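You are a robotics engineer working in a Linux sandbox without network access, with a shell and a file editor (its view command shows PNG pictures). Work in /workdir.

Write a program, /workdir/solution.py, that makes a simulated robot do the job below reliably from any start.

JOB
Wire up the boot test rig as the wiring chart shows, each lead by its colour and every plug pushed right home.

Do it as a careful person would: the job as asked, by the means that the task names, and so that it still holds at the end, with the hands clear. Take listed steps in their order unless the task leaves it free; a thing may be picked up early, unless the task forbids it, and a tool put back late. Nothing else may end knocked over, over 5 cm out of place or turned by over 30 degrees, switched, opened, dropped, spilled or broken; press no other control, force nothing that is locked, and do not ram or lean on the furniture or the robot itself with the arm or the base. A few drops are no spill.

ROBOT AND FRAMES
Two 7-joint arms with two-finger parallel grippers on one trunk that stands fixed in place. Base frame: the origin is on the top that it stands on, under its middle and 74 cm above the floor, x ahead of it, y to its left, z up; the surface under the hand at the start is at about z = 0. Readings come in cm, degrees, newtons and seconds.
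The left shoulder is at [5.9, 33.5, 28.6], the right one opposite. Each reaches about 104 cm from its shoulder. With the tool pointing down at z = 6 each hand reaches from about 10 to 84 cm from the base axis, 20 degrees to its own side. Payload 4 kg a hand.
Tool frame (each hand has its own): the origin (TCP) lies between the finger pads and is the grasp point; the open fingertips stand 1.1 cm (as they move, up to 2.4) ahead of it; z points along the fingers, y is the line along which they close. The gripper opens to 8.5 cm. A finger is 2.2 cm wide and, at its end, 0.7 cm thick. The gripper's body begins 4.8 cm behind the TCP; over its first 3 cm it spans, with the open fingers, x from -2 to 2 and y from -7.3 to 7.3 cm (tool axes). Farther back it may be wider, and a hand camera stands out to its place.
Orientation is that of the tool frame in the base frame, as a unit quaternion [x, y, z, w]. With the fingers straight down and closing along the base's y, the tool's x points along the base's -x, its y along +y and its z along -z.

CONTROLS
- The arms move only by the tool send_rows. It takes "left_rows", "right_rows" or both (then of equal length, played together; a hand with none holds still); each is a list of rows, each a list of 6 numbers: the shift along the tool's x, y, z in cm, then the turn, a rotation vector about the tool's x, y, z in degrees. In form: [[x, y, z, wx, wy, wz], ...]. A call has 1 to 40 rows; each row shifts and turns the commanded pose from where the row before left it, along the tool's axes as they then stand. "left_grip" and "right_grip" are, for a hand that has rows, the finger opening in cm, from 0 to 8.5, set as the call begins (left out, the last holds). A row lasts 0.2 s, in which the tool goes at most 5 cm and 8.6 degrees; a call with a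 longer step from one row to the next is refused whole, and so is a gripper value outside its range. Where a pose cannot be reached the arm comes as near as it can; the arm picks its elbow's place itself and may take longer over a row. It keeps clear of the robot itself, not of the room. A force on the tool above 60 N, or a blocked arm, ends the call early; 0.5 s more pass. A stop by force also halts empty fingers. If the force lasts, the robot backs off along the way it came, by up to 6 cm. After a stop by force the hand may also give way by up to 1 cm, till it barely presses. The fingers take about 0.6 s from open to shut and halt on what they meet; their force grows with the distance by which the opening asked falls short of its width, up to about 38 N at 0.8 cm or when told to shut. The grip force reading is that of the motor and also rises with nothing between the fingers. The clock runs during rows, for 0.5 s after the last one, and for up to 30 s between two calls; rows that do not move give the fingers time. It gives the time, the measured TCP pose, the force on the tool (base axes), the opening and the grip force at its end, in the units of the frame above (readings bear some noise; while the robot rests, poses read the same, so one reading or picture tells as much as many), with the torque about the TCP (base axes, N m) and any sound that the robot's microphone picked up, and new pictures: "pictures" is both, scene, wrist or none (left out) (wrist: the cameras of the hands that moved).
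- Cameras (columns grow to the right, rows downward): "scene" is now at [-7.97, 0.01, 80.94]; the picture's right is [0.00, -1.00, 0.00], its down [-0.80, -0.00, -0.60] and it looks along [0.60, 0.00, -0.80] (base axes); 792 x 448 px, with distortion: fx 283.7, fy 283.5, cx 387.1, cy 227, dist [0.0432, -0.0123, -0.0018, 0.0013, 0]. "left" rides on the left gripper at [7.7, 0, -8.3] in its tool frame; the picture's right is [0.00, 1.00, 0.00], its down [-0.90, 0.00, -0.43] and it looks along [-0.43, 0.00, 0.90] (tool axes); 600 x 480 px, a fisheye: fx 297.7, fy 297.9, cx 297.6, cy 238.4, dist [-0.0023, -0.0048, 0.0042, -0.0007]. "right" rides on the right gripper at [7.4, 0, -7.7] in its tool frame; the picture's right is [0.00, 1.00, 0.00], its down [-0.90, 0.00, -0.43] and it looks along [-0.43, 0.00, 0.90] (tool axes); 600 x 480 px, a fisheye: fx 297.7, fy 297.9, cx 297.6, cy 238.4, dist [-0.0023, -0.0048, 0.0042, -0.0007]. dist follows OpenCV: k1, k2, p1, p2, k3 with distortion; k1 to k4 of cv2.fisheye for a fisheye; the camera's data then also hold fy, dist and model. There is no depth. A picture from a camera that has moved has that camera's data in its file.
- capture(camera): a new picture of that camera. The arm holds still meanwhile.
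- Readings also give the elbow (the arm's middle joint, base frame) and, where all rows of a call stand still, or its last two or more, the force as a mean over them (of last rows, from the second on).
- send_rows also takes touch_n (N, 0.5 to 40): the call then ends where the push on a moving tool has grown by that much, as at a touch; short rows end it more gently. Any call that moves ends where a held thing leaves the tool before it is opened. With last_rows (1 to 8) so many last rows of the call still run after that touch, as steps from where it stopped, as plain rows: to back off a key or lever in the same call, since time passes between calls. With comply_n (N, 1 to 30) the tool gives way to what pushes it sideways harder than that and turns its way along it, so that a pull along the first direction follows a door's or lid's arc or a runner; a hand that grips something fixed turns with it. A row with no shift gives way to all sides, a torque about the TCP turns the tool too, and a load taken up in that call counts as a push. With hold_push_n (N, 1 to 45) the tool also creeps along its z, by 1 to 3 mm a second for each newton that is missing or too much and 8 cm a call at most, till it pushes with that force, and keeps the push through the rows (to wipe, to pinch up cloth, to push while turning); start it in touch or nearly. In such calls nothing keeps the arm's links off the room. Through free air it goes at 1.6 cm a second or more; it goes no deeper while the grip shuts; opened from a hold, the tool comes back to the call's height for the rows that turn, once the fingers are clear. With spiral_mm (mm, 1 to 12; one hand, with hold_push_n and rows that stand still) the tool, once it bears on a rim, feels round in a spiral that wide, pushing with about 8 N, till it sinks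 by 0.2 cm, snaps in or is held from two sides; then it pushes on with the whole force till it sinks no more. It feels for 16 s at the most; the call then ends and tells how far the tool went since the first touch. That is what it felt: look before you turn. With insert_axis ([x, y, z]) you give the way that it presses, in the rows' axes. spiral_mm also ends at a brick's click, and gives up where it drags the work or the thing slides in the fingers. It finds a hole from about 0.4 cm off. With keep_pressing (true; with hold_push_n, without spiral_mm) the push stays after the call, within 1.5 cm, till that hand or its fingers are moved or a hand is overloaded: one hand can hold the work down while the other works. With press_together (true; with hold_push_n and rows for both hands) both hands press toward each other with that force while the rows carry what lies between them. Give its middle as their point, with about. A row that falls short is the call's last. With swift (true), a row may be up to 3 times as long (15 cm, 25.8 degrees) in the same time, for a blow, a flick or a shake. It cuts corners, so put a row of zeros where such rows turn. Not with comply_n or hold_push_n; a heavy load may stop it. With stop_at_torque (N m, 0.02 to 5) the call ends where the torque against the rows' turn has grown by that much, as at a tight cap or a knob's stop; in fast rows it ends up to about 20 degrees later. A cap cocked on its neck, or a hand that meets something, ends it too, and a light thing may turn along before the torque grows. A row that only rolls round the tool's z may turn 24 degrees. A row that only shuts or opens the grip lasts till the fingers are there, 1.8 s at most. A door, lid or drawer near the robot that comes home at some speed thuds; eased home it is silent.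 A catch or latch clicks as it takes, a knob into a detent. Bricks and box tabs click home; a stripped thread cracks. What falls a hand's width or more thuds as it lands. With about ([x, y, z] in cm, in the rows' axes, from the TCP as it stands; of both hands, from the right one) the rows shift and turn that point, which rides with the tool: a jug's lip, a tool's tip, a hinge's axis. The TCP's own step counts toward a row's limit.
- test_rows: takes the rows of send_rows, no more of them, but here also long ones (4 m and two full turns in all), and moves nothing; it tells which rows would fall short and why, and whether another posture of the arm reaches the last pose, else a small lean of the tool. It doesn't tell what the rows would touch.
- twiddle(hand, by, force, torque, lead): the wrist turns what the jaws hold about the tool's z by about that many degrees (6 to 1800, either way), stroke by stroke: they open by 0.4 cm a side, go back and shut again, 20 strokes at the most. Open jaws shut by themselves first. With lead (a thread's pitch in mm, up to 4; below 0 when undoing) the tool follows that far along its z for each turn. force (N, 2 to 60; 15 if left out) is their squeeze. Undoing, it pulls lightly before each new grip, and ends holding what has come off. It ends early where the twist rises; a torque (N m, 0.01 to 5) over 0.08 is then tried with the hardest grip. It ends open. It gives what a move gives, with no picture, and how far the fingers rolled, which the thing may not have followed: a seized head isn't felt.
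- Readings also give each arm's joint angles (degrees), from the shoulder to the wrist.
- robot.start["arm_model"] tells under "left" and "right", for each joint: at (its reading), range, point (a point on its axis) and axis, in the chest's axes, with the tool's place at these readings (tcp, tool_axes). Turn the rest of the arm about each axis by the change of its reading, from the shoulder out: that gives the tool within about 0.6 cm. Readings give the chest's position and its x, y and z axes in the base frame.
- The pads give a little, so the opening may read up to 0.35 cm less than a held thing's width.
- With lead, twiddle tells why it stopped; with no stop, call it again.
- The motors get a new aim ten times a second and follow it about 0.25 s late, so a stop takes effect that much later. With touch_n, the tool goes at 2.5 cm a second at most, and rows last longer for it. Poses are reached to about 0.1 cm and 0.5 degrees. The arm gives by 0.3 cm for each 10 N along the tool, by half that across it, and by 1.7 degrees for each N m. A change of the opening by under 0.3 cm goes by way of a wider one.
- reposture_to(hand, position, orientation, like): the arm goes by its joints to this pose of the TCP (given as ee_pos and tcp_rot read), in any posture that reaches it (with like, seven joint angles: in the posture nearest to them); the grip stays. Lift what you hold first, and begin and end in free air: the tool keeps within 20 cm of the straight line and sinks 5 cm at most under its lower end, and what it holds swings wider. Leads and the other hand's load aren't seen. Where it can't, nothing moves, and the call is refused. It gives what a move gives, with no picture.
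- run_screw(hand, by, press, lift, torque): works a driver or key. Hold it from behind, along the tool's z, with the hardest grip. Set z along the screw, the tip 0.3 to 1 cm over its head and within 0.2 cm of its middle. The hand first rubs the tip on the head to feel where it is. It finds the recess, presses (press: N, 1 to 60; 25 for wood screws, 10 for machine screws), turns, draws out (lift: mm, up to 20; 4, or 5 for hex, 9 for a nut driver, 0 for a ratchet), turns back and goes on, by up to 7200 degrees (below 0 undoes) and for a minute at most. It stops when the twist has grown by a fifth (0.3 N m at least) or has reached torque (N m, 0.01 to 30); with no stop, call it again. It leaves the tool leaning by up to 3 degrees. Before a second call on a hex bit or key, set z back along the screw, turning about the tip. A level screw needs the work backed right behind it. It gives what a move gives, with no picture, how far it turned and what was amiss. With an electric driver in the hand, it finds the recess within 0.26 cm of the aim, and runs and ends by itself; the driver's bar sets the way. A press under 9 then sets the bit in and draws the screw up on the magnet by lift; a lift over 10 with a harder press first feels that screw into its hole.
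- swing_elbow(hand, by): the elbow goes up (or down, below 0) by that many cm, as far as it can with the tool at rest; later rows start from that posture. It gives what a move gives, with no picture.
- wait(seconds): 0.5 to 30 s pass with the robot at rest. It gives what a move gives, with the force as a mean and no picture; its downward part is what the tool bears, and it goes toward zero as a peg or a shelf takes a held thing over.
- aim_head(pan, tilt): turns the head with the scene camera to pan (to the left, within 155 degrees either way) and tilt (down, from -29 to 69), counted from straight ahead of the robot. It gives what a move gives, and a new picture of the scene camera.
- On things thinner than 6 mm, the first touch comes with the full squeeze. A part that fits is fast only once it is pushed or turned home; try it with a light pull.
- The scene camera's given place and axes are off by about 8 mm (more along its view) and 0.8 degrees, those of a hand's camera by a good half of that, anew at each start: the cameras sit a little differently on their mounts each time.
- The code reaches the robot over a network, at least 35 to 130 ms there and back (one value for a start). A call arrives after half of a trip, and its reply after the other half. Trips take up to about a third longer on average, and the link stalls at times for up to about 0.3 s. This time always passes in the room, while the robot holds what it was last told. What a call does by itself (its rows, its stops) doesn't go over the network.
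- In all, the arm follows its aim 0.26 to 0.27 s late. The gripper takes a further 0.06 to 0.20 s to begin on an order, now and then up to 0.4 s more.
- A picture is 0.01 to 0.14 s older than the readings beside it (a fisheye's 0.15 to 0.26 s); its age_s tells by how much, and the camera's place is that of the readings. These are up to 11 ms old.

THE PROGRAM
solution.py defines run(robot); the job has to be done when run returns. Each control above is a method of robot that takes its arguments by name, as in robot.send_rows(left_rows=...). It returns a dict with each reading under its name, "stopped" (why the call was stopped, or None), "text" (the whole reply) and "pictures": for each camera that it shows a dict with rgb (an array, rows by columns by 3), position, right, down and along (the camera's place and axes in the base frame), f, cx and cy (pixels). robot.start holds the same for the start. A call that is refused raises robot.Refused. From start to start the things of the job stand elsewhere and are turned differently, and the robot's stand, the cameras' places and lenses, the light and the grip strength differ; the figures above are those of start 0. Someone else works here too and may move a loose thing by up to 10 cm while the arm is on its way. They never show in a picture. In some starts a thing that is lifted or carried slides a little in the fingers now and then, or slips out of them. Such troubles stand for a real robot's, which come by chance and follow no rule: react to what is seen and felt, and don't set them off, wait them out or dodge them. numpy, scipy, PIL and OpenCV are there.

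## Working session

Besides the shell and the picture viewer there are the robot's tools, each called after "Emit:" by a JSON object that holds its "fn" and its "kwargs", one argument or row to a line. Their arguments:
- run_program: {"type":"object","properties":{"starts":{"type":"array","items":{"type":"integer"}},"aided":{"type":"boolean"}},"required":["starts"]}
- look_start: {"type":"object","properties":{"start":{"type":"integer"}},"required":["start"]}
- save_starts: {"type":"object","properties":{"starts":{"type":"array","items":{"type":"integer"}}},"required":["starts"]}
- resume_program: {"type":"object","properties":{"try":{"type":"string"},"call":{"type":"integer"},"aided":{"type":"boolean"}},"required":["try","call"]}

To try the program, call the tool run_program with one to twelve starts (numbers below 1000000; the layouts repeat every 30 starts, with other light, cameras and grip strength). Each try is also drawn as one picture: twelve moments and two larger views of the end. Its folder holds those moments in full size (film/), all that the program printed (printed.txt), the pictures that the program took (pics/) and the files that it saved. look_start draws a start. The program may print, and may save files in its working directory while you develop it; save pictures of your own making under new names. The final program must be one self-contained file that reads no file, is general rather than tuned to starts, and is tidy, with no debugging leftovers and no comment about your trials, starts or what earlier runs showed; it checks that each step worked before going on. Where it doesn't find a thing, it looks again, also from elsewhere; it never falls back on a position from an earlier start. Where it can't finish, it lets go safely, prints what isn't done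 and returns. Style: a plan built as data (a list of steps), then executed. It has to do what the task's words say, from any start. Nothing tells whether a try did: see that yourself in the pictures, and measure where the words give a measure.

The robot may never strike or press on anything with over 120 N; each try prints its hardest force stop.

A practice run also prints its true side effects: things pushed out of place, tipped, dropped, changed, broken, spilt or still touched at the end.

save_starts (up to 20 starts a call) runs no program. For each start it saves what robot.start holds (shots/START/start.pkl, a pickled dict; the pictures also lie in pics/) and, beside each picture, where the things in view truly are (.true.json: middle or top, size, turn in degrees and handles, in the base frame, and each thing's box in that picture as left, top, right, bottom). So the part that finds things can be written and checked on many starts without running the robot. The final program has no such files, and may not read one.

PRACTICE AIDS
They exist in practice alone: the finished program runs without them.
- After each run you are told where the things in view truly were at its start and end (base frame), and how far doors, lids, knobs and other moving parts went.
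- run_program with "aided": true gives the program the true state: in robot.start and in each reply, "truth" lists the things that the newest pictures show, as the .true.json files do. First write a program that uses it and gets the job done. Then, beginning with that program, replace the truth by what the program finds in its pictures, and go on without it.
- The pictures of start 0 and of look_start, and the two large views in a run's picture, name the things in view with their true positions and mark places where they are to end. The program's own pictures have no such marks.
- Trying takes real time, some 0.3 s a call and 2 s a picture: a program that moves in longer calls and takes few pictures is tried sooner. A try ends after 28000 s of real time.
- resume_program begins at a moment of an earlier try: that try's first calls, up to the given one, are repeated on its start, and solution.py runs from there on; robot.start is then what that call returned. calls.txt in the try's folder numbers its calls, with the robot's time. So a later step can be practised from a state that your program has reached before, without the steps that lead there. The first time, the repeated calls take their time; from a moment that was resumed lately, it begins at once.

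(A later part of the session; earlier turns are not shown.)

Emit:
{"fn": "run_program", "kwargs": {
  "starts": [312,313,314,315,316,317,318,319,320,321,322,323]
}}

```text
start 312: the program ran to its end; ended at 382 s after 210 calls; force stops 0; side effects: none; picture: runs/050_start312/film.png
truly, at the start (base frame, cm): black lead middle [26.7, 25.5, 0.2]; black banana plug middle [37.0, 29.8, 0.6], turned -91.0 degrees; black banana plug middle [36.8, 20.8, 0.6], turned -91.0 degrees; red lead middle [27.4, 8.9, 0.2]; red banana plug middle [35.7, 16.3, 0.6], turned -72.0 degrees; red banana plug middle [38.5, 7.7, 0.6], turned -72.0 degrees; blue lead middle [29.4, -11.7, 0.2]; blue slim usb plug middle [39.8, -9.4, 0.4], turned -103.0 degrees; blue wide usb plug middle [38.0, -18.3, 0.5], turned -103.0 degrees; white lead middle [21.8, -34.5, 0.2]; white slim usb plug middle [30.4, -28.1, 0.4], turned -78.0 degrees; white wide usb plug middle [32.4, -36.9, 0.5], turned -78.0 degrees
truly, at the end (base frame, cm): black lead middle [34.7, 13.4, 2.8]; black banana plug middle [44.0, 21.9, 5.0], turned -90.0 degrees; black banana plug middle [44.0, 5.0, 5.0], turned -90.0 degrees; red lead middle [34.7, 8.8, 2.7]; red banana plug middle [44.0, 17.1, 5.0], turned -90.0 degrees; red banana plug middle [44.0, 0.5, 5.0], turned -90.0 degrees; blue lead middle [34.2, -11.1, 3.0]; blue slim usb plug middle [43.5, -5.5, 5.0], turned -90.0 degrees; blue wide usb plug middle [43.6, -16.6, 5.1], turned -90.0 degrees; white lead middle [34.2, -27.5, 3.1]; white slim usb plug middle [43.5, -21.4, 5.0], turned -90.0 degrees; white wide usb plug middle [43.6, -33.5, 5.1], turned -90.0 degrees
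All eight plugs are home.

start 313: the program ran to its end; ended at 402 s after 223 calls; force stops 0; side effects: none; picture: runs/050_start313/film.png
truly, at the start (base frame, cm): black lead middle [21.1, 31.0, 0.2]; black banana plug middle [32.1, 32.5, 0.6], turned -106.0 degrees; black banana plug middle [29.6, 23.8, 0.6], turned -106.0 degrees; red lead middle [29.3, 13.9, 0.2]; red banana plug middle [37.8, 21.2, 0.6], turned -73.0 degrees; red banana plug middle [40.4, 12.6, 0.6], turned -73.0 degrees; blue lead middle [23.2, -6.7, 0.2]; blue slim usb plug middle [32.6, -1.6, 0.4], turned -86.0 degrees; blue wide usb plug middle [33.4, -10.5, 0.5], turned -86.0 degrees; white lead middle [15.9, -18.3, 0.2]; white slim usb plug middle [25.3, -13.3, 0.4], turned -87.0 degrees; white wide usb plug middle [25.9, -22.3, 0.5], turned -87.0 degrees
truly, at the end (base frame, cm): black lead middle [34.7, 18.3, 2.8]; black banana plug middle [44.0, 26.9, 5.0], turned -90.0 degrees; black banana plug middle [44.0, 10.0, 5.0], turned -90.0 degrees; red lead middle [34.7, 13.7, 2.7]; red banana plug middle [44.0, 22.1, 5.0], turned -90.0 degrees; red banana plug middle [44.0, 5.5, 5.0], turned -90.0 degrees; blue lead middle [34.3, -6.1, 2.9]; blue slim usb plug middle [43.5, -0.5, 5.0], turned -90.0 degrees; blue wide usb plug middle [43.6, -11.6, 5.1], turned -90.0 degrees; white lead middle [34.2, -22.5, 3.2]; white slim usb plug middle [43.5, -16.4, 5.1], turned -90.0 degrees; white wide usb plug middle [43.6, -28.5, 5.1], turned -90.0 degrees
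All eight plugs are home.

start 314: the program ran to its end; ended at 471 s after 267 calls; force stops 0; side effects: none; picture: runs/050_start314/film.png
truly, at the start (base frame, cm): black lead middle [27.6, 24.5, 0.2]; black banana plug middle [36.3, 31.4, 0.6], turned -75.0 degrees; black banana plug middle [38.6, 22.7, 0.6], turned -75.0 degrees; red lead middle [28.1, 10.1, 0.2]; red banana plug middle [36.6, 13.4, 0.6], turned -75.0 degrees; red banana plug middle [38.9, 4.8, 0.6], turned -75.0 degrees; blue lead middle [21.4, 4.2, 0.2]; blue slim usb plug middle [32.1, 4.1, 0.4], turned -115.0 degrees; blue wide usb plug middle [28.4, -4.1, 0.5], turned -115.0 degrees; white lead middle [25.4, -8.9, 0.2]; white slim usb plug middle [36.4, -8.3, 0.4], turned -117.0 degrees; white wide usb plug middle [32.4, -16.4, 0.5], turned -117.0 degrees
truly, at the end (base frame, cm): black lead middle [34.8, 19.1, 2.7]; black banana plug middle [44.0, 26.9, 5.0], turned -90.0 degrees; black banana plug middle [44.0, 10.0, 5.0], turned -90.0 degrees; red lead middle [35.3, 15.9, 2.8]; red banana plug middle [44.0, 22.1, 5.0], turned -90.0 degrees; red banana plug middle [44.0, 5.5, 5.0], turned -90.0 degrees; blue lead middle [34.3, -6.5, 3.0]; blue slim usb plug middle [43.5, -0.5, 5.1], turned -90.0 degrees; blue wide usb plug middle [43.6, -11.6, 5.1], turned -90.0 degrees; white lead middle [34.3, -23.3, 3.2]; white slim usb plug middle [43.5, -16.4, 5.1], turned -90.0 degrees; white wide usb plug middle [43.6, -28.5, 5.1], turned -90.0 degrees
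Plug blue into tester USB: the fingers couldn't get at its plug
Plug red into supply +: the fingers couldn't get at its plug
Plug red into tester +: its plug lay out of reach
All eight plugs are home.

start 315: the program ran to its end; ended at 490 s after 266 calls; force stops 0; side effects: none; picture: runs/050_start315/film.png
truly, at the start (base frame, cm): black lead middle [29.3, 22.3, 0.2]; black banana plug middle [39.0, 27.7, 0.6], turned -85.0 degrees; black banana plug middle [39.8, 18.7, 0.6], turned -85.0 degrees; red lead middle [21.1, -2.7, 0.2]; red banana plug middle [32.2, -4.2, 0.6], turned -122.0 degrees; red banana plug middle [27.4, -11.9, 0.6], turned -122.0 degrees; blue lead middle [24.8, -20.5, 0.2]; blue slim usb plug middle [35.3, -18.3, 0.4], turned -103.0 degrees; blue wide usb plug middle [33.4, -27.1, 0.5], turned -103.0 degrees; white lead middle [19.4, -35.8, 0.2]; white slim usb plug middle [29.9, -37.5, 0.4], turned -125.0 degrees; white wide usb plug middle [24.9, -45.0, 0.5], turned -125.0 degrees
truly, at the end (base frame, cm): black lead middle [29.8, 3.2, 2.6]; black banana plug middle [39.0, 11.9, 5.0], turned -90.0 degrees; black banana plug middle [39.0, -5.0, 5.0], turned -90.0 degrees; red lead middle [29.8, -1.1, 2.5]; red banana plug middle [39.0, 7.1, 5.0], turned -90.0 degrees; red banana plug middle [39.0, -9.5, 5.0], turned -90.0 degrees; blue lead middle [29.3, -21.1, 2.8]; blue slim usb plug middle [38.5, -15.5, 5.0], turned -90.0 degrees; blue wide usb plug middle [38.6, -26.6, 5.0], turned -90.0 degrees; white lead middle [29.3, -37.4, 2.9]; white slim usb plug middle [38.5, -31.4, 5.0], turned -90.0 degrees; white wide usb plug middle [38.6, -43.5, 5.1], turned -90.0 degrees
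Plug black into tester -: its plug lay out of reach
Plug black into supply -: its plug lay out of reach
Plug white into charger 5V: its plug lay out of reach
All eight plugs are home.

start 316: the program ran to its end; ended at 429 s after 235 calls; force stops 0; side effects: none; picture: runs/050_start316/film.png
truly, at the start (base frame, cm): black lead middle [23.3, 23.9, 0.2]; black banana plug middle [33.6, 28.2, 0.6], turned -91.0 degrees; black banana plug middle [33.4, 19.2, 0.6], turned -91.0 degrees; red lead middle [28.6, -0.9, 0.2]; red banana plug middle [38.0, 5.1, 0.6], turned -81.0 degrees; red banana plug middle [39.4, -3.8, 0.6], turned -81.0 degrees; blue lead middle [24.9, -12.0, 0.3]; blue slim usb plug middle [32.0, -4.0, 0.5], turned -66.0 degrees; blue wide usb plug middle [35.7, -12.3, 0.5], turned -67.0 degrees; white lead middle [21.3, -30.7, 0.2]; white slim usb plug middle [30.6, -25.4, 0.4], turned -85.0 degrees; white wide usb plug middle [31.5, -34.4, 0.5], turned -85.0 degrees
truly, at the end (base frame, cm): black lead middle [34.7, 8.4, 2.7]; black banana plug middle [44.0, 16.9, 5.0], turned -90.0 degrees; black banana plug middle [44.0, 0.0, 5.0], turned -90.0 degrees; red lead middle [34.7, 3.8, 2.6]; red banana plug middle [44.0, 12.1, 5.0], turned -90.0 degrees; red banana plug middle [44.0, -4.5, 5.0], turned -90.0 degrees; blue lead middle [34.3, -16.0, 2.9]; blue slim usb plug middle [43.5, -10.5, 5.1], turned -90.0 degrees; blue wide usb plug middle [43.6, -21.6, 5.0], turned -91.0 degrees; white lead middle [34.3, -32.5, 3.1]; white slim usb plug middle [43.5, -26.4, 5.0], turned -91.0 degrees; white wide usb plug middle [43.6, -38.5, 5.1], turned -90.0 degrees
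Plug blue into tester USB: the fingers couldn't get at its plug
All eight plugs are home.

start 317: the program ran to its end; ended at 389 s after 215 calls; force stops 0; side effects: none; picture: runs/050_start317/film.png
truly, at the start (base frame, cm): black lead middle [14.5, 15.2, 0.2]; black banana plug middle [20.1, 24.9, 0.6], turned -54.0 degrees; black banana plug middle [25.4, 17.6, 0.6], turned -54.0 degrees; red lead middle [18.4, -4.8, 0.3]; red banana plug middle [24.3, 4.6, 0.6], turned -56.0 degrees; red banana plug middle [29.4, -2.8, 0.6], turned -56.0 degrees; blue lead middle [12.5, -8.8, 0.2]; blue slim usb plug middle [22.0, -3.8, 0.4], turned -87.0 degrees; blue wide usb plug middle [22.6, -12.8, 0.5], turned -87.0 degrees; white lead middle [20.1, -19.2, 0.2]; white slim usb plug middle [30.0, -15.0, 0.4], turned -92.0 degrees; white wide usb plug middle [29.7, -24.0, 0.5], turned -92.0 degrees
truly, at the end (base frame, cm): black lead middle [24.8, 13.3, 2.7]; black banana plug middle [34.0, 21.9, 5.0], turned -90.0 degrees; black banana plug middle [34.0, 5.0, 5.0], turned -90.0 degrees; red lead middle [24.7, 8.9, 2.9]; red banana plug middle [34.0, 17.1, 5.0], turned -90.0 degrees; red banana plug middle [34.0, 0.5, 5.0], turned -90.0 degrees; blue lead middle [24.2, -11.1, 3.1]; blue slim usb plug middle [33.5, -5.5, 5.1], turned -90.0 degrees; blue wide usb plug middle [33.6, -16.6, 5.1], turned -90.0 degrees; white lead middle [24.2, -27.5, 3.2]; white slim usb plug middle [33.5, -21.4, 5.1], turned -90.0 degrees; white wide usb plug middle [33.6, -33.5, 5.1], turned -90.0 degrees
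All eight plugs are home.

start 318: the program ran to its end; ended at 447 s after 251 calls; force stops 0; side effects: none; picture: runs/050_start318/film.png
truly, at the start (base frame, cm): black lead middle [28.5, 20.2, 0.2]; black banana plug middle [38.3, 25.6, 0.6], turned -85.0 degrees; black banana plug middle [39.0, 16.6, 0.6], turned -85.0 degrees; red lead middle [21.8, 3.2, 0.2]; red banana plug middle [31.4, 8.9, 0.6], turned -83.0 degrees; red banana plug middle [32.5, 0.0, 0.6], turned -83.0 degrees; blue lead middle [27.4, -16.7, 0.3]; blue slim usb plug middle [37.2, -12.5, 0.4], turned -92.0 degrees; blue wide usb plug middle [37.1, -21.5, 0.5], turned -94.0 degrees; white lead middle [29.3, -18.2, 0.2]; white slim usb plug middle [40.2, -17.8, 0.4], turned -112.0 degrees; white wide usb plug middle [36.5, -26.1, 0.5], turned -106.0 degrees
truly, at the end (base frame, cm): black lead middle [34.8, 13.4, 2.6]; black banana plug middle [44.0, 21.9, 5.0], turned -90.0 degrees; black banana plug middle [44.0, 5.0, 5.0], turned -90.0 degrees; red lead middle [34.7, 8.9, 2.8]; red banana plug middle [44.0, 17.1, 5.0], turned -90.0 degrees; red banana plug middle [44.0, 0.5, 5.0], turned -90.0 degrees; blue lead middle [34.2, -11.1, 3.0]; blue slim usb plug middle [43.5, -5.6, 5.0], turned -89.0 degrees; blue wide usb plug middle [43.6, -16.6, 5.1], turned -90.0 degrees; white lead middle [34.2, -27.5, 3.1]; white slim usb plug middle [43.5, -21.4, 5.1], turned -90.0 degrees; white wide usb plug middle [43.6, -33.5, 5.1], turned -90.0 degrees
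Plug red into supply +: the fingers couldn't get at its plug
Plug white into meter IN: its plug lay out of reach
All eight plugs are home.

start 319: the program ran to its end; ended at 417 s after 238 calls; force stops 0; side effects: none; picture: runs/050_start319/film.png
truly, at the start (base frame, cm): black lead middle [26.7, 31.4, 0.2]; black banana plug middle [37.7, 29.6, 0.6], turned -123.0 degrees; black banana plug middle [32.7, 22.0, 0.6], turned -123.0 degrees; red lead middle [25.4, 8.7, 0.2]; red banana plug middle [34.5, 15.1, 0.6], turned -78.0 degrees; red banana plug middle [36.3, 6.3, 0.6], turned -78.0 degrees; blue lead middle [17.8, -4.7, 0.2]; blue slim usb plug middle [28.5, -5.3, 0.4], turned -118.0 degrees; blue wide usb plug middle [24.4, -13.3, 0.5], turned -118.0 degrees; white lead middle [24.9, -28.2, 0.2]; white slim usb plug middle [35.3, -25.9, 0.4], turned -102.0 degrees; white wide usb plug middle [33.5, -34.7, 0.5], turned -102.0 degrees
truly, at the end (base frame, cm): black lead middle [29.8, 8.1, 2.6]; black banana plug middle [39.0, 16.9, 5.0], turned -90.0 degrees; black banana plug middle [39.0, 0.0, 5.0], turned -90.0 degrees; red lead middle [29.8, 3.8, 2.5]; red banana plug middle [39.0, 12.1, 5.0], turned -90.0 degrees; red banana plug middle [39.0, -4.5, 5.0], turned -90.0 degrees; blue lead middle [29.2, -16.1, 3.1]; blue slim usb plug middle [38.5, -10.5, 5.1], turned -90.0 degrees; blue wide usb plug middle [38.6, -21.6, 5.1], turned -90.0 degrees; white lead middle [29.3, -32.5, 3.1]; white slim usb plug middle [38.5, -26.4, 5.1], turned -90.0 degrees; white wide usb plug middle [38.6, -38.5, 5.1], turned -90.0 degrees
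Plug black into supply -: its plug lay out of reach
All eight plugs are home.

start 320: the program ran to its end; ended at 361 s after 213 calls; force stops 0; side effects: none; picture: runs/050_start320/film.png
truly, at the start (base frame, cm): black lead middle [25.6, 27.3, 0.2]; black banana plug middle [35.6, 32.3, 0.6], turned -87.0 degrees; black banana plug middle [36.0, 23.3, 0.6], turned -87.0 degrees; red lead middle [28.2, 15.3, 0.2]; red banana plug middle [39.2, 16.7, 0.6], turned -107.0 degrees; red banana plug middle [36.7, 8.1, 0.6], turned -107.0 degrees; blue lead middle [26.3, -6.7, 0.2]; blue slim usb plug middle [36.7, -9.0, 0.4], turned -127.0 degrees; blue wide usb plug middle [31.4, -16.2, 0.5], turned -127.0 degrees; white lead middle [21.9, -24.9, 0.2]; white slim usb plug middle [32.1, -21.6, 0.4], turned -97.0 degrees; white wide usb plug middle [31.1, -30.6, 0.5], turned -97.0 degrees
truly, at the end (base frame, cm): black lead middle [34.8, 13.5, 2.7]; black banana plug middle [44.0, 21.9, 5.0], turned -90.0 degrees; black banana plug middle [44.0, 5.0, 5.0], turned -90.0 degrees; red lead middle [34.8, 8.8, 2.5]; red banana plug middle [44.0, 17.1, 5.0], turned -90.0 degrees; red banana plug middle [44.0, 0.5, 5.0], turned -91.0 degrees; blue lead middle [34.2, -11.1, 3.1]; blue slim usb plug middle [43.5, -5.5, 5.0], turned -90.0 degrees; blue wide usb plug middle [43.6, -16.6, 5.1], turned -90.0 degrees; white lead middle [34.3, -27.5, 3.1]; white slim usb plug middle [43.5, -21.4, 5.0], turned -91.0 degrees; white wide usb plug middle [43.6, -33.5, 5.1], turned -90.0 degrees
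All eight plugs are home.

start 321: the program ran to its end; ended at 420 s after 238 calls; force stops 0; side effects: none; picture: runs/050_start321/film.png
truly, at the start (base frame, cm): black lead middle [17.7, 20.8, 0.2]; black banana plug middle [27.6, 25.8, 0.6], turned -87.0 degrees; black banana plug middle [28.2, 17.6, 0.6], turned -83.0 degrees; red lead middle [26.8, 11.6, 0.2]; red banana plug middle [36.8, 16.6, 0.6], turned -87.0 degrees; red banana plug middle [37.2, 7.6, 0.6], turned -87.0 degrees; blue lead middle [25.1, -14.0, 0.2]; blue slim usb plug middle [32.3, -6.9, 0.4], turned -64.0 degrees; blue wide usb plug middle [36.3, -14.9, 0.5], turned -64.0 degrees; white lead middle [18.1, -22.7, 0.2]; white slim usb plug middle [28.2, -19.3, 0.4], turned -96.0 degrees; white wide usb plug middle [27.4, -28.3, 0.5], turned -96.0 degrees
truly, at the end (base frame, cm): black lead middle [34.7, 13.3, 2.7]; black banana plug middle [44.0, 21.9, 5.0], turned -90.0 degrees; black banana plug middle [44.0, 5.0, 5.0], turned -90.0 degrees; red lead middle [34.7, 8.7, 2.6]; red banana plug middle [44.0, 17.1, 5.0], turned -90.0 degrees; red banana plug middle [44.0, 0.5, 5.0], turned -90.0 degrees; blue lead middle [34.3, -10.1, 3.0]; blue slim usb plug middle [43.5, -5.5, 5.0], turned -90.0 degrees; blue wide usb plug middle [43.6, -16.6, 5.1], turned -90.0 degrees; white lead middle [34.3, -27.4, 3.0]; white slim usb plug middle [43.5, -21.4, 5.0], turned -91.0 degrees; white wide usb plug middle [43.6, -33.5, 5.1], turned -90.0 degrees
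Plug white into charger 5V: its plug lay out of reach
All eight plugs are home.

start 322: the program ran to its end; ended at 435 s after 245 calls; force stops 0; side effects: none; picture: runs/050_start322/film.png
truly, at the start (base frame, cm): black lead middle [15.3, 20.5, 0.2]; black banana plug middle [24.2, 27.2, 0.6], turned -77.0 degrees; black banana plug middle [26.2, 18.4, 0.6], turned -77.0 degrees; red lead middle [21.4, -1.4, 0.3]; red banana plug middle [28.1, 7.9, 0.6], turned -58.0 degrees; red banana plug middle [32.4, -0.7, 0.6], turned -62.0 degrees; blue lead middle [30.2, 0.3, 0.2]; blue slim usb plug middle [40.8, 1.5, 0.4], turned -108.0 degrees; blue wide usb plug middle [38.2, -7.1, 0.5], turned -108.0 degrees; white lead middle [28.2, -18.7, 0.2]; white slim usb plug middle [37.9, -14.2, 0.4], turned -90.0 degrees; white wide usb plug middle [38.1, -23.2, 0.5], turned -90.0 degrees
truly, at the end (base frame, cm): black lead middle [34.7, 13.4, 2.7]; black banana plug middle [44.0, 21.9, 5.0], turned -90.0 degrees; black banana plug middle [44.0, 5.0, 5.0], turned -90.0 degrees; red lead middle [34.8, 8.9, 2.6]; red banana plug middle [44.0, 17.1, 5.0], turned -90.0 degrees; red banana plug middle [44.0, 0.5, 5.0], turned -90.0 degrees; blue lead middle [34.6, -9.4, 2.8]; blue slim usb plug middle [43.5, -5.5, 5.1], turned -90.0 degrees; blue wide usb plug middle [43.6, -16.6, 5.1], turned -91.0 degrees; white lead middle [34.2, -27.5, 3.2]; white slim usb plug middle [43.5, -21.4, 5.1], turned -90.0 degrees; white wide usb plug middle [43.6, -33.5, 5.1], turned -90.0 degrees
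Plug red into tester +: its plug didn't snap in
All eight plugs are home.

start 323: the program ran to its end; ended at 378 s after 214 calls; force stops 0; side effects: none; picture: runs/050_start323/film.png
truly, at the start (base frame, cm): black lead middle [19.9, 15.5, 0.3]; black banana plug middle [28.6, 22.4, 0.6], turned -75.0 degrees; black banana plug middle [30.9, 13.7, 0.6], turned -75.0 degrees; red lead middle [21.2, 12.0, 0.2]; red banana plug middle [31.0, 17.3, 0.6], turned -85.0 degrees; red banana plug middle [31.8, 8.3, 0.6], turned -85.0 degrees; blue lead middle [24.1, -2.8, 0.2]; blue slim usb plug middle [34.8, -3.6, 0.4], turned -119.0 degrees; blue wide usb plug middle [30.5, -11.5, 0.5], turned -119.0 degrees; white lead middle [23.7, -26.8, 0.2]; white slim usb plug middle [30.5, -18.6, 0.4], turned -65.0 degrees; white wide usb plug middle [34.5, -26.6, 0.5], turned -65.0 degrees
truly, at the end (base frame, cm): black lead middle [29.7, 18.4, 2.8]; black banana plug middle [39.0, 26.9, 5.0], turned -90.0 degrees; black banana plug middle [39.0, 10.0, 5.0], turned -90.0 degrees; red lead middle [29.8, 13.9, 2.6]; red banana plug middle [39.0, 22.1, 5.0], turned -90.0 degrees; red banana plug middle [39.0, 5.5, 5.0], turned -90.0 degrees; blue lead middle [29.3, -6.1, 2.8]; blue slim usb plug middle [38.5, -0.5, 5.0], turned -90.0 degrees; blue wide usb plug middle [38.6, -11.6, 5.0], turned -90.0 degrees; white lead middle [29.3, -22.5, 2.9]; white slim usb plug middle [38.5, -16.4, 5.0], turned -90.0 degrees; white wide usb plug middle [38.6, -28.5, 5.0], turned -90.0 degrees
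All eight plugs are home.
```

```bash
cd /workdir && sed -n 330,800p solution.py
```

```text
    return [rod(0, -shape.length, shape.width, shape.height, shape.corner),
            rod(-shape.length, sleeve_end, SLEEVE_WIDTH, SLEEVE_WIDTH, SLEEVE_WIDTH / 2),
            rod(sleeve_end, sleeve_end - 1.2, CABLE_WIDTH, CABLE_WIDTH, CABLE_WIDTH / 2),
            rod(shape.pin + 0.2, 0.15, shape.width - 0.1, 0.6, 0.2)]


def patch(xs, ys):
    """Points 0.2 apart all over a level rectangle."""
    x, y = np.meshgrid(*(np.linspace(low, high, 2 + int((high - low) / 0.2)) for low, high in (xs, ys)))
    return np.stack([x.ravel(), y.ravel(), np.zeros(x.size)], -1)


def fill(image, points, value):
    hull = cv2.convexHull(np.round(np.clip(points, -2e4, 2e4) * 16).astype(np.int32))
    cv2.fillConvexPoly(image, hull, value, shift=4)


def colour_shares(rgb, visible):
    """How far each spot differs from the bench around it toward each lead's colour and toward gold."""
    weight = np.repeat(visible[..., None], 3, -1).astype(np.float32)
    nearby = cv2.blur(rgb * weight, (81, 81)) / (cv2.blur(weight, (81, 81)) + 1e-6)
    small = cv2.resize(np.where(weight, rgb, nearby), None, fx=0.25, fy=0.25, interpolation=cv2.INTER_AREA)
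    bench = cv2.medianBlur(np.round(np.clip(small, 0, 255)).astype(np.uint8), 17).astype(np.float32)
    bench = cv2.resize(cv2.blur(bench, (3, 3)), rgb.shape[1::-1])
    r, g, b = np.moveaxis((rgb + 2) / (bench + 2), -1, 0)
    red, blue = (r - g) / (r + g + b) / 0.25 - 0.15, (b - r) / (r + g + b) / 0.16 - 0.15
    grey = np.clip(1 - 2 * np.maximum(red, blue), 0, 1)
    headroom = np.clip(255 - bench, 6, 0.75 * bench + 6)
    dark = np.clip(grey * (0.8 - np.maximum(r, b)) / 0.27, 0, 1)
    glint = cv2.getStructuringElement(cv2.MORPH_ELLIPSE, (7, 7))
    return {'red': red, 'blue': blue, 'gold': (g - b) / (r + g + b) / 0.07 - 0.15,
            'black': cv2.morphologyEx(dark, cv2.MORPH_CLOSE, glint),
            'white': grey * (((rgb - bench) / headroom)[..., :2].mean(-1) - 0.2) / 0.7}


def covered_share(view, colour, kind, pose):
    """How much of the top of a plug at this pose shows in another hue than its own."""
    shape = SHAPES[kind]
    half = shape.width / 2 - 0.15
    spots = grid((-0.6, half, shape.height / 2 - shape.corner / 3), -LEFT * half / 7, -AHEAD * 0.1, 15, 19)
    r, g, b = np.moveaxis(view.sample(view.project(pose.apply(spots))) + 4, -1, 0)
    hued = {'red': r > 1.6 * g, 'blue': b > 1.6 * r}
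    return float(np.mean(~hued[colour] if colour in hued else hued['red'] | hued['blue']))


class TopView:
    """A hand camera's picture laid flat on the bench, with a map for each lead's colour."""
    STEP, LEVEL = 0.08, 0.4

    def __init__(self, view, rig, fingers, feet):
        self.eye = view.camera.place
        self.corner = np.array([rig.place[0] + 10, self.eye[1] + self.eye[2], self.LEVEL])
        extent = np.array([2 * self.eye[2], self.corner[0] - self.eye[0] + 0.9 * self.eye[2]])
        spots = grid(self.corner, -LEFT * self.STEP, -AHEAD * self.STEP, *4 * (extent / self.STEP / 4).astype(int))
        pixels = view.project(spots)
        hand = np.zeros(view.rgb.shape[:2], np.uint8)
        fill(hand, view.project(fingers), 1)
        hidden = view.sample(pixels, cv2.dilate(hand, np.ones((7, 7), np.uint8))).astype(np.uint8)
        for box in BOXES.values():
            fill(hidden, self.cells(rig.apply([(x, y, z) for x in (-0.15, box.depth) for z in (0, box.height)
                                               for y in (box.right - 0.2, box.left + 0.2)])), 1)
        for foot in feet:
            fill(hidden, self.cells(Pose(foot, turned(rise=90)).apply(rod(0, 14, 14, 14, 7))), 1)
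        across = spots[..., 1] - rig.place[1]
        visible = view.shows(pixels, 8) & (hidden == 0) & (across > BENCH_RIGHT + 4) & (across < BENCH_LEFT - 4)
        self.visible = visible.astype(np.float32)
        self.maps = {colour: np.clip(share, 0, 1) * self.visible
                     for colour, share in colour_shares(view.sample(pixels), visible).items()}

    def cells(self, points):
        """Where points show in the maps, as column and row."""
        sight = np.asarray(points, float) - self.eye
        flat = self.eye + sight * (self.LEVEL - self.eye[2]) / np.minimum(sight[..., 2:], -1.0)
        return (self.corner - flat)[..., 1::-1] / self.STEP

    def spots(self, rows, columns):
        return self.corner - self.STEP * np.stack([rows, columns, np.zeros_like(rows)], -1)

    def read(self, image, points):
        return map_coordinates(image, np.moveaxis(self.cells(points)[..., ::-1], -1, 0), order=1)

    def blurred(self, image, by):
        return cv2.GaussianBlur(image, (0, 0), by / self.STEP)

    def distance_to(self, marked):
        return self.STEP * cv2.distanceTransform((~marked).astype(np.uint8), cv2.DIST_L2, 3)

    def usable(self, colour):
        """Where a colour's map can be trusted: in view and not under another lead."""
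        others = [self.maps[other] for other in CHART if other not in (colour, 'black')]
        return self.visible * np.clip(1.2 - 1.6 * np.maximum.reduce(others), 0, 1)

    def solid(self, colour):
        """Where a lead surely shows; the shadows beside other leads don't count as black."""
        if colour != 'black':
            return self.maps[colour] > 0.5
        return (self.maps[colour] > 0.85) & (self.distance_to(self.usable(colour) < 0.5) > 0.8)

    def outline(self, colour, kind, pose):
        """Spots on and around a plug at this pose, and how much of each the plug would cover."""
        parts = plug_parts(kind)
        if colour == 'white':  # its shaded sides and edges look like the bench
            parts[0][:, 1] *= 0.92
            parts[0][:, 2] = np.maximum(parts[0][:, 2], SHAPES[kind].height / 2 - 0.25)
        parts = [self.cells(pose.apply(part)) for part in parts]
        first = np.floor(np.concatenate(parts).min(0)) - 12
        size = (np.concatenate(parts).max(0) + 12 - first).astype(int)[::-1]
        fine, pin = np.zeros(size * 4, np.float32), np.zeros(size, np.uint8)
        for part in parts[:3]:
            fill(fine, (part - first) * 4 + 1.5, 1.0)
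        fill(pin, parts[3] - first, 1)
        cover = cv2.resize(fine, tuple(size[::-1].tolist()), interpolation=cv2.INTER_AREA)
        rows, columns = np.nonzero((self.distance_to(cover > 0.5) < 0.55) & ((pin == 0) | (cover > 0.9)))
        spots = self.spots(rows + first[1], columns + first[0])
        keep = (spots - self.spots(*parts[2].mean(0)[::-1])) @ pose.turn[:, 0] > 0
        return spots[keep], self.blurred(cover, 0.08)[rows, columns][keep]

    def marks(self, colour, kind, pose, usable):
        """What should show of a plug at this pose: its body in its colour, a banana's pin in gold."""
        spots, cover = self.outline(colour, kind, pose)
        marks = [Mark(self.maps[colour], spots, cover, self.read(usable, spots))]
        if kind == 'banana':
            flat = patch((0.6, 2.2), (-0.7, 0.7))
            outside = np.maximum(abs(flat[:, 1]) - 0.22, flat[:, 0] - SHAPES[kind].pin)
            spots = pose.apply(flat)
            marks.append(Mark(self.maps['gold'], spots, np.clip(0.5 - outside / 0.2, 0, 1),
                              4 * self.read(usable, spots)))
        return marks

    def fit(self, colour, kind, pose, usable):
        """The plug near this pose that best matches the maps; its score is 1 at best."""
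        def moved(values):
            return middle @ Pose((*values[:2], 0), turned(values[2] * 30)) @ middle.inverse()

        def misses(values):
            return np.concatenate([mark.weight * (self.read(mark.map, moved(values).apply(mark.spots)) - mark.cover)
                                   for mark in marks] + [values])

        for _ in range(2):
            marks, middle = self.marks(colour, kind, pose, usable), Pose(pose.apply(-1.6 * AHEAD))
            best = least_squares(misses, np.zeros(3), max_nfev=12)
            pose = moved(best.x) @ pose
        seen = sum(np.sum((mark.weight * mark.cover) ** 2) for mark in marks)
        return Plug(kind, pose, (seen - 2 * best.cost) / max(seen, 0.8 * np.sum(marks[0].cover ** 2)))

    def first_guess(self, colour, spot, banana):
        """The rough pose of a plug whose body shows at a spot, by its cable and its pin."""
        flat = patch((-4.8, 1.2), (-1.0, 1.0))
        plug = (flat[:, 0] < 0) & (abs(flat[:, 1]) < np.where(flat[:, 0] > -2.7, 0.7, 0.3))
        pin = (flat[:, 0] > 0.3) & (abs(flat[:, 1]) < 0.3)
        guesses = [Pose(spot, turned(yaw)) @ Pose((ahead, aside, 0)) for yaw in range(0, 360, 10)
                   for ahead in np.arange(0.4, 2.5, 0.4) for aside in (-0.25, 0, 0.25)]
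        spots = np.array([guess.apply(flat) for guess in guesses])
        misses = np.sum((self.read(self.maps[colour], spots) - plug) ** 2, -1)
        misses -= 3 * banana * self.read(self.maps['gold'], spots[:, pin]).sum(-1)
        return guesses[np.argmin(misses)].shifted(-UP * self.LEVEL)

    def loose_plugs(self, colour, kinds, seats):
        """A colour's plugs on the bench, clearest first, each as its fit for every one of kinds."""
        usable = self.usable(colour)
        for seat in seats:
            fill(usable, self.cells(seat.apply(rod(0, -4.0, 2.0, 1.4, 0.5))), 0.0)
        thick = self.blurred(self.maps[colour] * usable, 0.4)
        found = []
        while len(found) < 6 and thick.max() > 0.55:
            row, column = np.unravel_index(np.argmax(thick), thick.shape)
            cv2.circle(thick, (int(column), int(row)), round(1.8 / self.STEP), 0.0, -1)
            guess = self.first_guess(colour, self.spots(row, column), 'banana' in kinds)
            fits = {kind: self.fit(colour, kind, guess.shifted(UP * SHAPES[kind].height / 2), usable) for kind in kinds}
            found.append((max(fits.values(), key=lambda fit: fit.score), fits))
        plugs, taken = [], []
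        for best, fits in sorted(found, key=lambda entry: -entry[0].score):
            middle = best.pose.apply(-1.6 * AHEAD)
            repeated = any(np.all(abs(other.apply(middle) + 2 * AHEAD)[:2] < (3.5, 0.9)) for other in taken)
            front_in_view = self.read(self.visible, best.pose.apply([-0.2 * AHEAD, 0.4 * AHEAD])).mean()
            if best.score > 1 - 0.3 * front_in_view and not repeated:
                plugs.append(fits)
                taken.append(best.pose.inverse())
        return plugs

    def plug_in(self, colour, kind, seat):
        """The plug that sticks in a socket, however far, or None."""
        usable, fits = self.usable(colour), []
        for gap in np.arange(-0.3, SHAPES[kind].pin + 0.3, 0.05):
            for aside in (-0.15, 0.0, 0.15):
                pose = seat @ Pose((-gap, aside, 0))
                spots, cover = self.outline(colour, kind, pose)
                weight = self.read(usable, spots) ** 2
                miss = np.sum(weight * (self.read(self.maps[colour], spots) - cover) ** 2)
                seen = np.sum(weight * cover ** 2)
                fits.append(Plug(kind, seat @ Pose(-gap * AHEAD), (seen - miss) / max(seen, 0.25 * np.sum(cover ** 2))))
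        best = max(fits, key=lambda fit: fit.score)
        return best if best.score > 0.6 and best.pose.distance(seat) < SHAPES[kind].pin + 0.1 else None

    def cable_poses(self, colour):
        """Poses along the thin stretches of a lead, taken to lie on the bench, x along the cable."""
        smooth = self.blurred(self.maps[colour], 0.2)
        thin = self.distance_to(self.blurred(self.maps[colour], 0.4) > 0.68) > 1.3
        ridge = smooth * (thin & self.solid(colour) & (self.distance_to(self.visible < 0.5) > 1.0))
        down, across = np.gradient(smooth)
        slopes = [self.blurred(product, 0.5) for product in (across * across - down * down, -2 * across * down)]
        poses = []
        while ridge.max() > 0.4:
            row, column = np.unravel_index(np.argmax(ridge), ridge.shape)
            cv2.circle(ridge, (int(column), int(row)), round(0.9 / self.STEP), 0.0, -1)
            yaw = np.degrees(np.arctan2(slopes[1][row, column], slopes[0][row, column])) / 2
            spot = self.spots(row, column)
            poses.append(Pose(spot + (self.eye - spot) * (CABLE_WIDTH / 2 - self.LEVEL) / self.eye[2], turned(yaw)))
        return poses


# ------------------------------------------------------------------------------------------------
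# The hands

TIP = 2.36  # from the TCP to the tips of nearly shut fingers
PAD_HALF_WIDTH, FINGER_THICKNESS = 1.1, 0.8
TRAVEL_HEIGHT = 16.5  # the fingers pass over the boxes
REST_POSTURE = [-7.0, 13.0, -14.0, 53.0, 10.0, 104.0, 146.0]
SHORTEST_SPAN, LONGEST_SPAN = 25.5, 72.0  # from the shoulder to the wrist
STILL = [0.0] * 6


def hand_points(opening, fingers_only=False):
    """Points all over the hand and its camera, in the tool frame."""
    def part(*levels):
        return np.array([(side * x, y, z) for x, ys, z in levels for y in ys for side in (-1, 1)])

    inner = opening / 2
    parts = [part((1.15, (inner, inner + FINGER_THICKNESS), TIP), (1.15, (inner, inner + 1.3), -1.2)),
             part((1.4, (inner, inner + 2.4), -1.0), (1.4, (2.0, 6.6), -5.0), (1.4, (2.0, 7.0), -7.0)),
             part((2.0, (inner, inner + 1.8), -1.8), (2.0, (0.4, 2.4), -6.0))]
    parts += [corners * (1, -1, 1) for corners in parts]
    if not fingers_only:
        parts += [part((2.0, (-4.0, 4.0), -4.8), (3.0, (-7.3, 7.3), -7.8), (4.5, (-4.5, 4.5), -12.0)),
                  part((2.8, (-4.5, 4.5), -6.0), (2.8, (-4.5, 4.5), -12.0)) + 7.7 * AHEAD]
    shares = np.linspace(0, 0.5, 4)[:, None, None, None]
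    return np.concatenate([(shares * corners[:, None] + (1 - shares) * corners[None]).reshape(-1, 3)
                           for corners in parts])


def row_between(before, after):
    step = before.inverse() @ after
    return [*step.place.tolist(), *Rotation.from_matrix(step.turn).as_rotvec(degrees=True).tolist()]


class Hand:
    """One arm; readings is the newest reply, shared by both."""

    def __init__(self, robot, side, readings):
        self.robot, self.side, self.readings = robot, side, readings
        self.outward = 1.0 if side == 'left' else -1.0
        self.rest = Pose((50, 35 * self.outward, 53), fingers_down(30 * self.outward, 15))
        self.mount = None
        model = robot.start['arm_model'][side]
        chest = Pose(readings['chest position'], np.transpose(readings['chest axes']))
        self.shoulder = chest.apply(model['point'][1])
        self.wrist = -UP * np.linalg.norm(np.subtract(model['tcp'], model['point'][5]))

    def read(self, name):
        return self.readings[f'{self.side}_{name}']

    @property
    def pose(self):
        return Pose(self.read('ee_pos'), Rotation.from_quat(self.read('tcp_rot')).as_matrix())

    def slack(self, poses, wall):
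        """Roughly how many cm the arm keeps from its limits on the way through these poses.

        A hand turned or tilted inward of its arm makes the elbow swing out, on the right toward the wall.
        """
        wrists = np.array([pose.apply(self.wrist) for pose in poses])
        arms = np.linspace(wrists, np.append(wrists[1:], wrists[-1:], 0), 5) - self.shoulder
        spans = np.linalg.norm(arms, axis=-1)
        headings = (np.array([pose.yaw - 180 for pose in poses]) * self.outward + 90) % 360 - 90
        inward = np.degrees(np.arctan2(arms[0, :, 1] * self.outward, arms[0, :, 0])) - headings
        tilt = max(np.degrees(pose.turn[1, 2]) for pose in poses)
        elbow = self.shoulder[1] + 0.4 * arms[0, :, 1].min() - 0.5 * max(0.0, inward.max() + 8) - max(0.0, tilt)
        other_arm = np.linalg.norm((wrists - self.shoulder * (1, -1, 1))[:, :2], axis=1)
        return min(spans.min() - SHORTEST_SPAN, LONGEST_SPAN - spans.max(), other_arm.min() - 19.5,
                   (42 - inward.max()) / 4, 170 - headings.max(), 170 - np.ptp(headings),
                   elbow - wall - 9 if self.outward < 0 else 9)

    def lifted(self, pose, height):
        """The pose at this height at least, drawn toward the shoulder if the arm is too short for it."""
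        pose = pose.shifted(UP * max(0.0, height - pose.place[2]))
        arm = pose.apply(self.wrist) - self.shoulder
        share = np.sqrt((LONGEST_SPAN - 0.5) ** 2 - arm[2] ** 2) / np.linalg.norm(arm[:2])
        return pose.shifted(arm * (1, 1, 0) * min(0.0, share - 1))

    def reaches(self, poses):
        rows = [row_between(*pair) for pair in zip([self.pose, *poses], poses)]
        return 'fall short' not in self.robot.test_rows(**{f'{self.side}_rows': rows})['text']

    def send(self, rows, grip=None, **options):
        options[f'{self.side}_rows'] = rows
        if grip is not None:
            options[f'{self.side}_grip'] = float(grip)
        reply = self.robot.send_rows(**options)
        self.readings.update(reply)
        return reply

    def go(self, poses, pace, grip=None, **options):
        """Heads through the poses at pace cm a row; returns why it was stopped, if it was."""
        way = [self.pose]
        for pose in poses:
            start = way[-1]
            count = int(np.ceil(max(start.distance(pose) / pace, start.angle(pose) / 7.0, 0.5)))
            way += [start.toward(pose, (i + 1) / count) for i in range(count)]
        rows = [row_between(*pair) for pair in zip(way, way[1:])]
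        for first in range(0, len(rows), 40):
            stopped = self.send(rows[first:first + 40], grip, **options)['stopped']
            if stopped:
                return stopped
        return None

    def move(self, *poses, pace=4.0, **options):
        """Goes through the poses in free air."""
        stopped = self.go(poses, pace, **options)
        if stopped:
            raise Setback(f'the {self.side} arm was {stopped}')
        if self.pose.distance(poses[-1]) > 1.5 or self.pose.angle(poses[-1]) > 4:
            raise Setback(f'the {self.side} arm fell short of its aim')

    def settle(self, pose, within):
        """Takes out what a move left of the way to a pose."""
        for _ in range(3):
            if self.pose.distance(pose) > within:
                self.move(self.pose.toward(pose, 0.8))

    def feel(self, pose, force, pace):
        """Creeps toward a pose until the push on the tool has grown by force; tells whether it did."""
        return bool(self.go([pose], pace, touch_n=force))

    def grip(self, opening):
        self.send([STILL], opening)
        return self.read('grip_width')

    def picture(self):
        return self.send([STILL], pictures='wrist')['pictures'][self.side]

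    def park(self):
        """Rises out of the other arm's way and takes a posture that leaves every joint room."""
        here = self.pose
        across = np.clip(here.place[1] * self.outward, 0, 33) * self.outward
        self.go([self.lifted(here, TRAVEL_HEIGHT), Pose((42, across, 40), here.turn)], 4.8, grip=3.0)
        try:
            self.readings.update(self.robot.reposture_to(
                hand=self.side, position=self.rest.place.tolist(), like=REST_POSTURE,
                orientation=Rotation.from_matrix(self.rest.turn).as_quat().tolist()))
        except self.robot.Refused:
            self.move(self.rest)


# ------------------------------------------------------------------------------------------------
# The job

Grasp = namedtuple('Grasp', 'hand tool way width')  # tool: its pose in the frame of what it holds
GRIP_BEHIND = 1.85  # from a plug's front to the middle of the pads
TAIL_GRIP_BEHIND = 2.3  # lets the hand stand upright at a tall box; only round plugs are held so
SPARE_OPENING = 1.0
CARRY_HEIGHT = 7.5
CLOSE_LOOK_HEIGHT = 11.5
LEANS = (8, 5, 11, 2, 14, -1, 17, -4)  # fingers near upright get the deepest hold on a flat plug
ROLLS = (0, 12, -12)  # a twisted cable may keep a flat plug tipped to either side
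SHIFT_LEANS = (0, -4, 8, -8, 16, -16, 24, -24)
SURVEY_VIEWS = ((0, 0, 25, 0), (-3, -22, 12, -15), (-6, 22, 25, 10), (-12, 0, 8, 18), (-17, 0, 18, -10))


def tool_on(height, behind, lean, yaw=0.0):
    """The tool's pose in the frame of a thing that it holds with the fingertips on the bench."""
    turn = fingers_down(yaw, lean)
    lowest = PAD_HALF_WIDTH * abs(np.sin(np.radians(lean))) - height / 2
    return Pose(-behind * AHEAD - (TIP + lowest / np.cos(np.radians(lean))) * turn[:, 2], turn)


def rolled(pose, width, roll):
    """A tool pose with its fingertips on the bench, tipped sideways so that only one of them is."""
    pivot = Pose(pose.apply(UP * TIP) + UP * 0.4, turned(pose.yaw + 180))
    rise = (width / 2 + FINGER_THICKNESS) * abs(np.sin(np.radians(roll)))
    return pivot @ Pose(UP * rise, turned(roll=roll)) @ pivot.inverse() @ pose


class Job:
    def __init__(self, robot):
        self.robot = robot
        readings = dict(robot.start)
        self.hands = [Hand(robot, side, readings) for side in ('left', 'right')]
        self.feet = [np.zeros(3)] + [hand.shoulder * (1, 1, 0) for hand in self.hands]
        self.working = None
        self.rig = None
        self.last_seen = {}  # for a socket, the pose of the plug that belongs in it
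        self.seated, self.redone = set(), set()
        self.tries, self.hindered, self.pushes = Counter(), Counter(), Counter()  # per socket
        self.tried_holds = []  # where leads have been taken to shift them

    # ---- room

    def take_turn(self, hand):
        if self.working not in (None, hand):
            self.working.park()
        self.working = hand
        return hand

    def make_room(self):
        for hand in sorted(self.hands, key=lambda hand: -hand.outward * hand.pose.place[1]):
            hand.park()

    def clear_hands(self):
        self.take_turn(None)

    def seat(self, name):
        return self.rig @ Pose(socket_spot(name))

    def taken_seats(self, names=SOCKETS):
        return [self.seat(name) for name in names if name in self.seated]

    def clearance(self, points):
        """The least distance from points to the boxes and the plugs in them."""
        points = self.rig.inverse().apply(points)
        blocks = [((0, box.right, 0), (box.depth, box.left, box.height)) for box in BOXES.values()]
        blocks += [socket_spot(name) + [(-4.5, -0.8, -0.8), (0, 0.8, 0.6)] for name in self.seated]
        return min(np.linalg.norm(np.clip(points, low, high) - points, axis=1).min() for low, high in blocks)

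    def grasps(self, tool, way, width):
        """The grasps, with their slack, by which a held thing can go through these poses."""
        poses = [pose @ tool for pose in way]
        slacks = [(hand.slack(poses, self.rig.place[1] + BENCH_RIGHT), hand) for hand in self.hands]
        found = [(slack, Grasp(hand, tool, poses, width)) for slack, hand in slacks if slack > 0]
        body = hand_points(width + SPARE_OPENING) if found else None
        return found if found and all(self.clearance(pose.apply(body)) > 0.3 for pose in poses) else []

    def manages(self, hand, tool, way, width):
        return any(grasp.hand is hand for _, grasp in self.grasps(tool, way, width))

    def choose(self, grasps):
        """The first of these grasps that the robot confirms it can carry out."""
        for grasp in islice(grasps, 8):
            hand = self.take_turn(grasp.hand)
            if hand.reaches([hand.lifted(grasp.way[0], TRAVEL_HEIGHT), *grasp.way]):
                return grasp
        return None

    # ---- looking

    def survey(self):
        """Finds the rig and the hand cameras' mounts."""
        heads = ((0, 58), (0, 48), (-15, 62), (15, 62))
        roughs = (rough_rig(View(self.robot.aim_head(pan=pan, tilt=tilt)['pictures']['scene'])) for pan, tilt in heads)
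        rough = next(filter(None, roughs), None)
        if rough is None:
            raise Setback('the rig is nowhere to be seen')
        pictures = []
        for hand in self.hands:
            self.take_turn(hand)
            for across, yaw, lean, roll in SURVEY_VIEWS:
                pose = Pose((rough.place[0] - 5, across * hand.outward, 13),
                            fingers_down(yaw * hand.outward, lean, roll * hand.outward))
                if hand.reaches([pose]):
                    hand.move(pose)
                    pictures.append((hand.side, hand.picture()))
        rig, mounts, agreeing = calibrate(pictures, rough)
        if min(agreeing.values()) < 10:
            raise Setback('too few sockets showed clearly')
        self.rig = rig
        for hand in self.hands:
            hand.mount = mounts[hand.side]

    def look(self, hand):
        view = View(hand.picture(), hand.mount)
        fingers = hand.pose.apply(hand_points(hand.read('grip_width'), fingers_only=True))
        return TopView(view, self.rig, fingers, self.feet)
```

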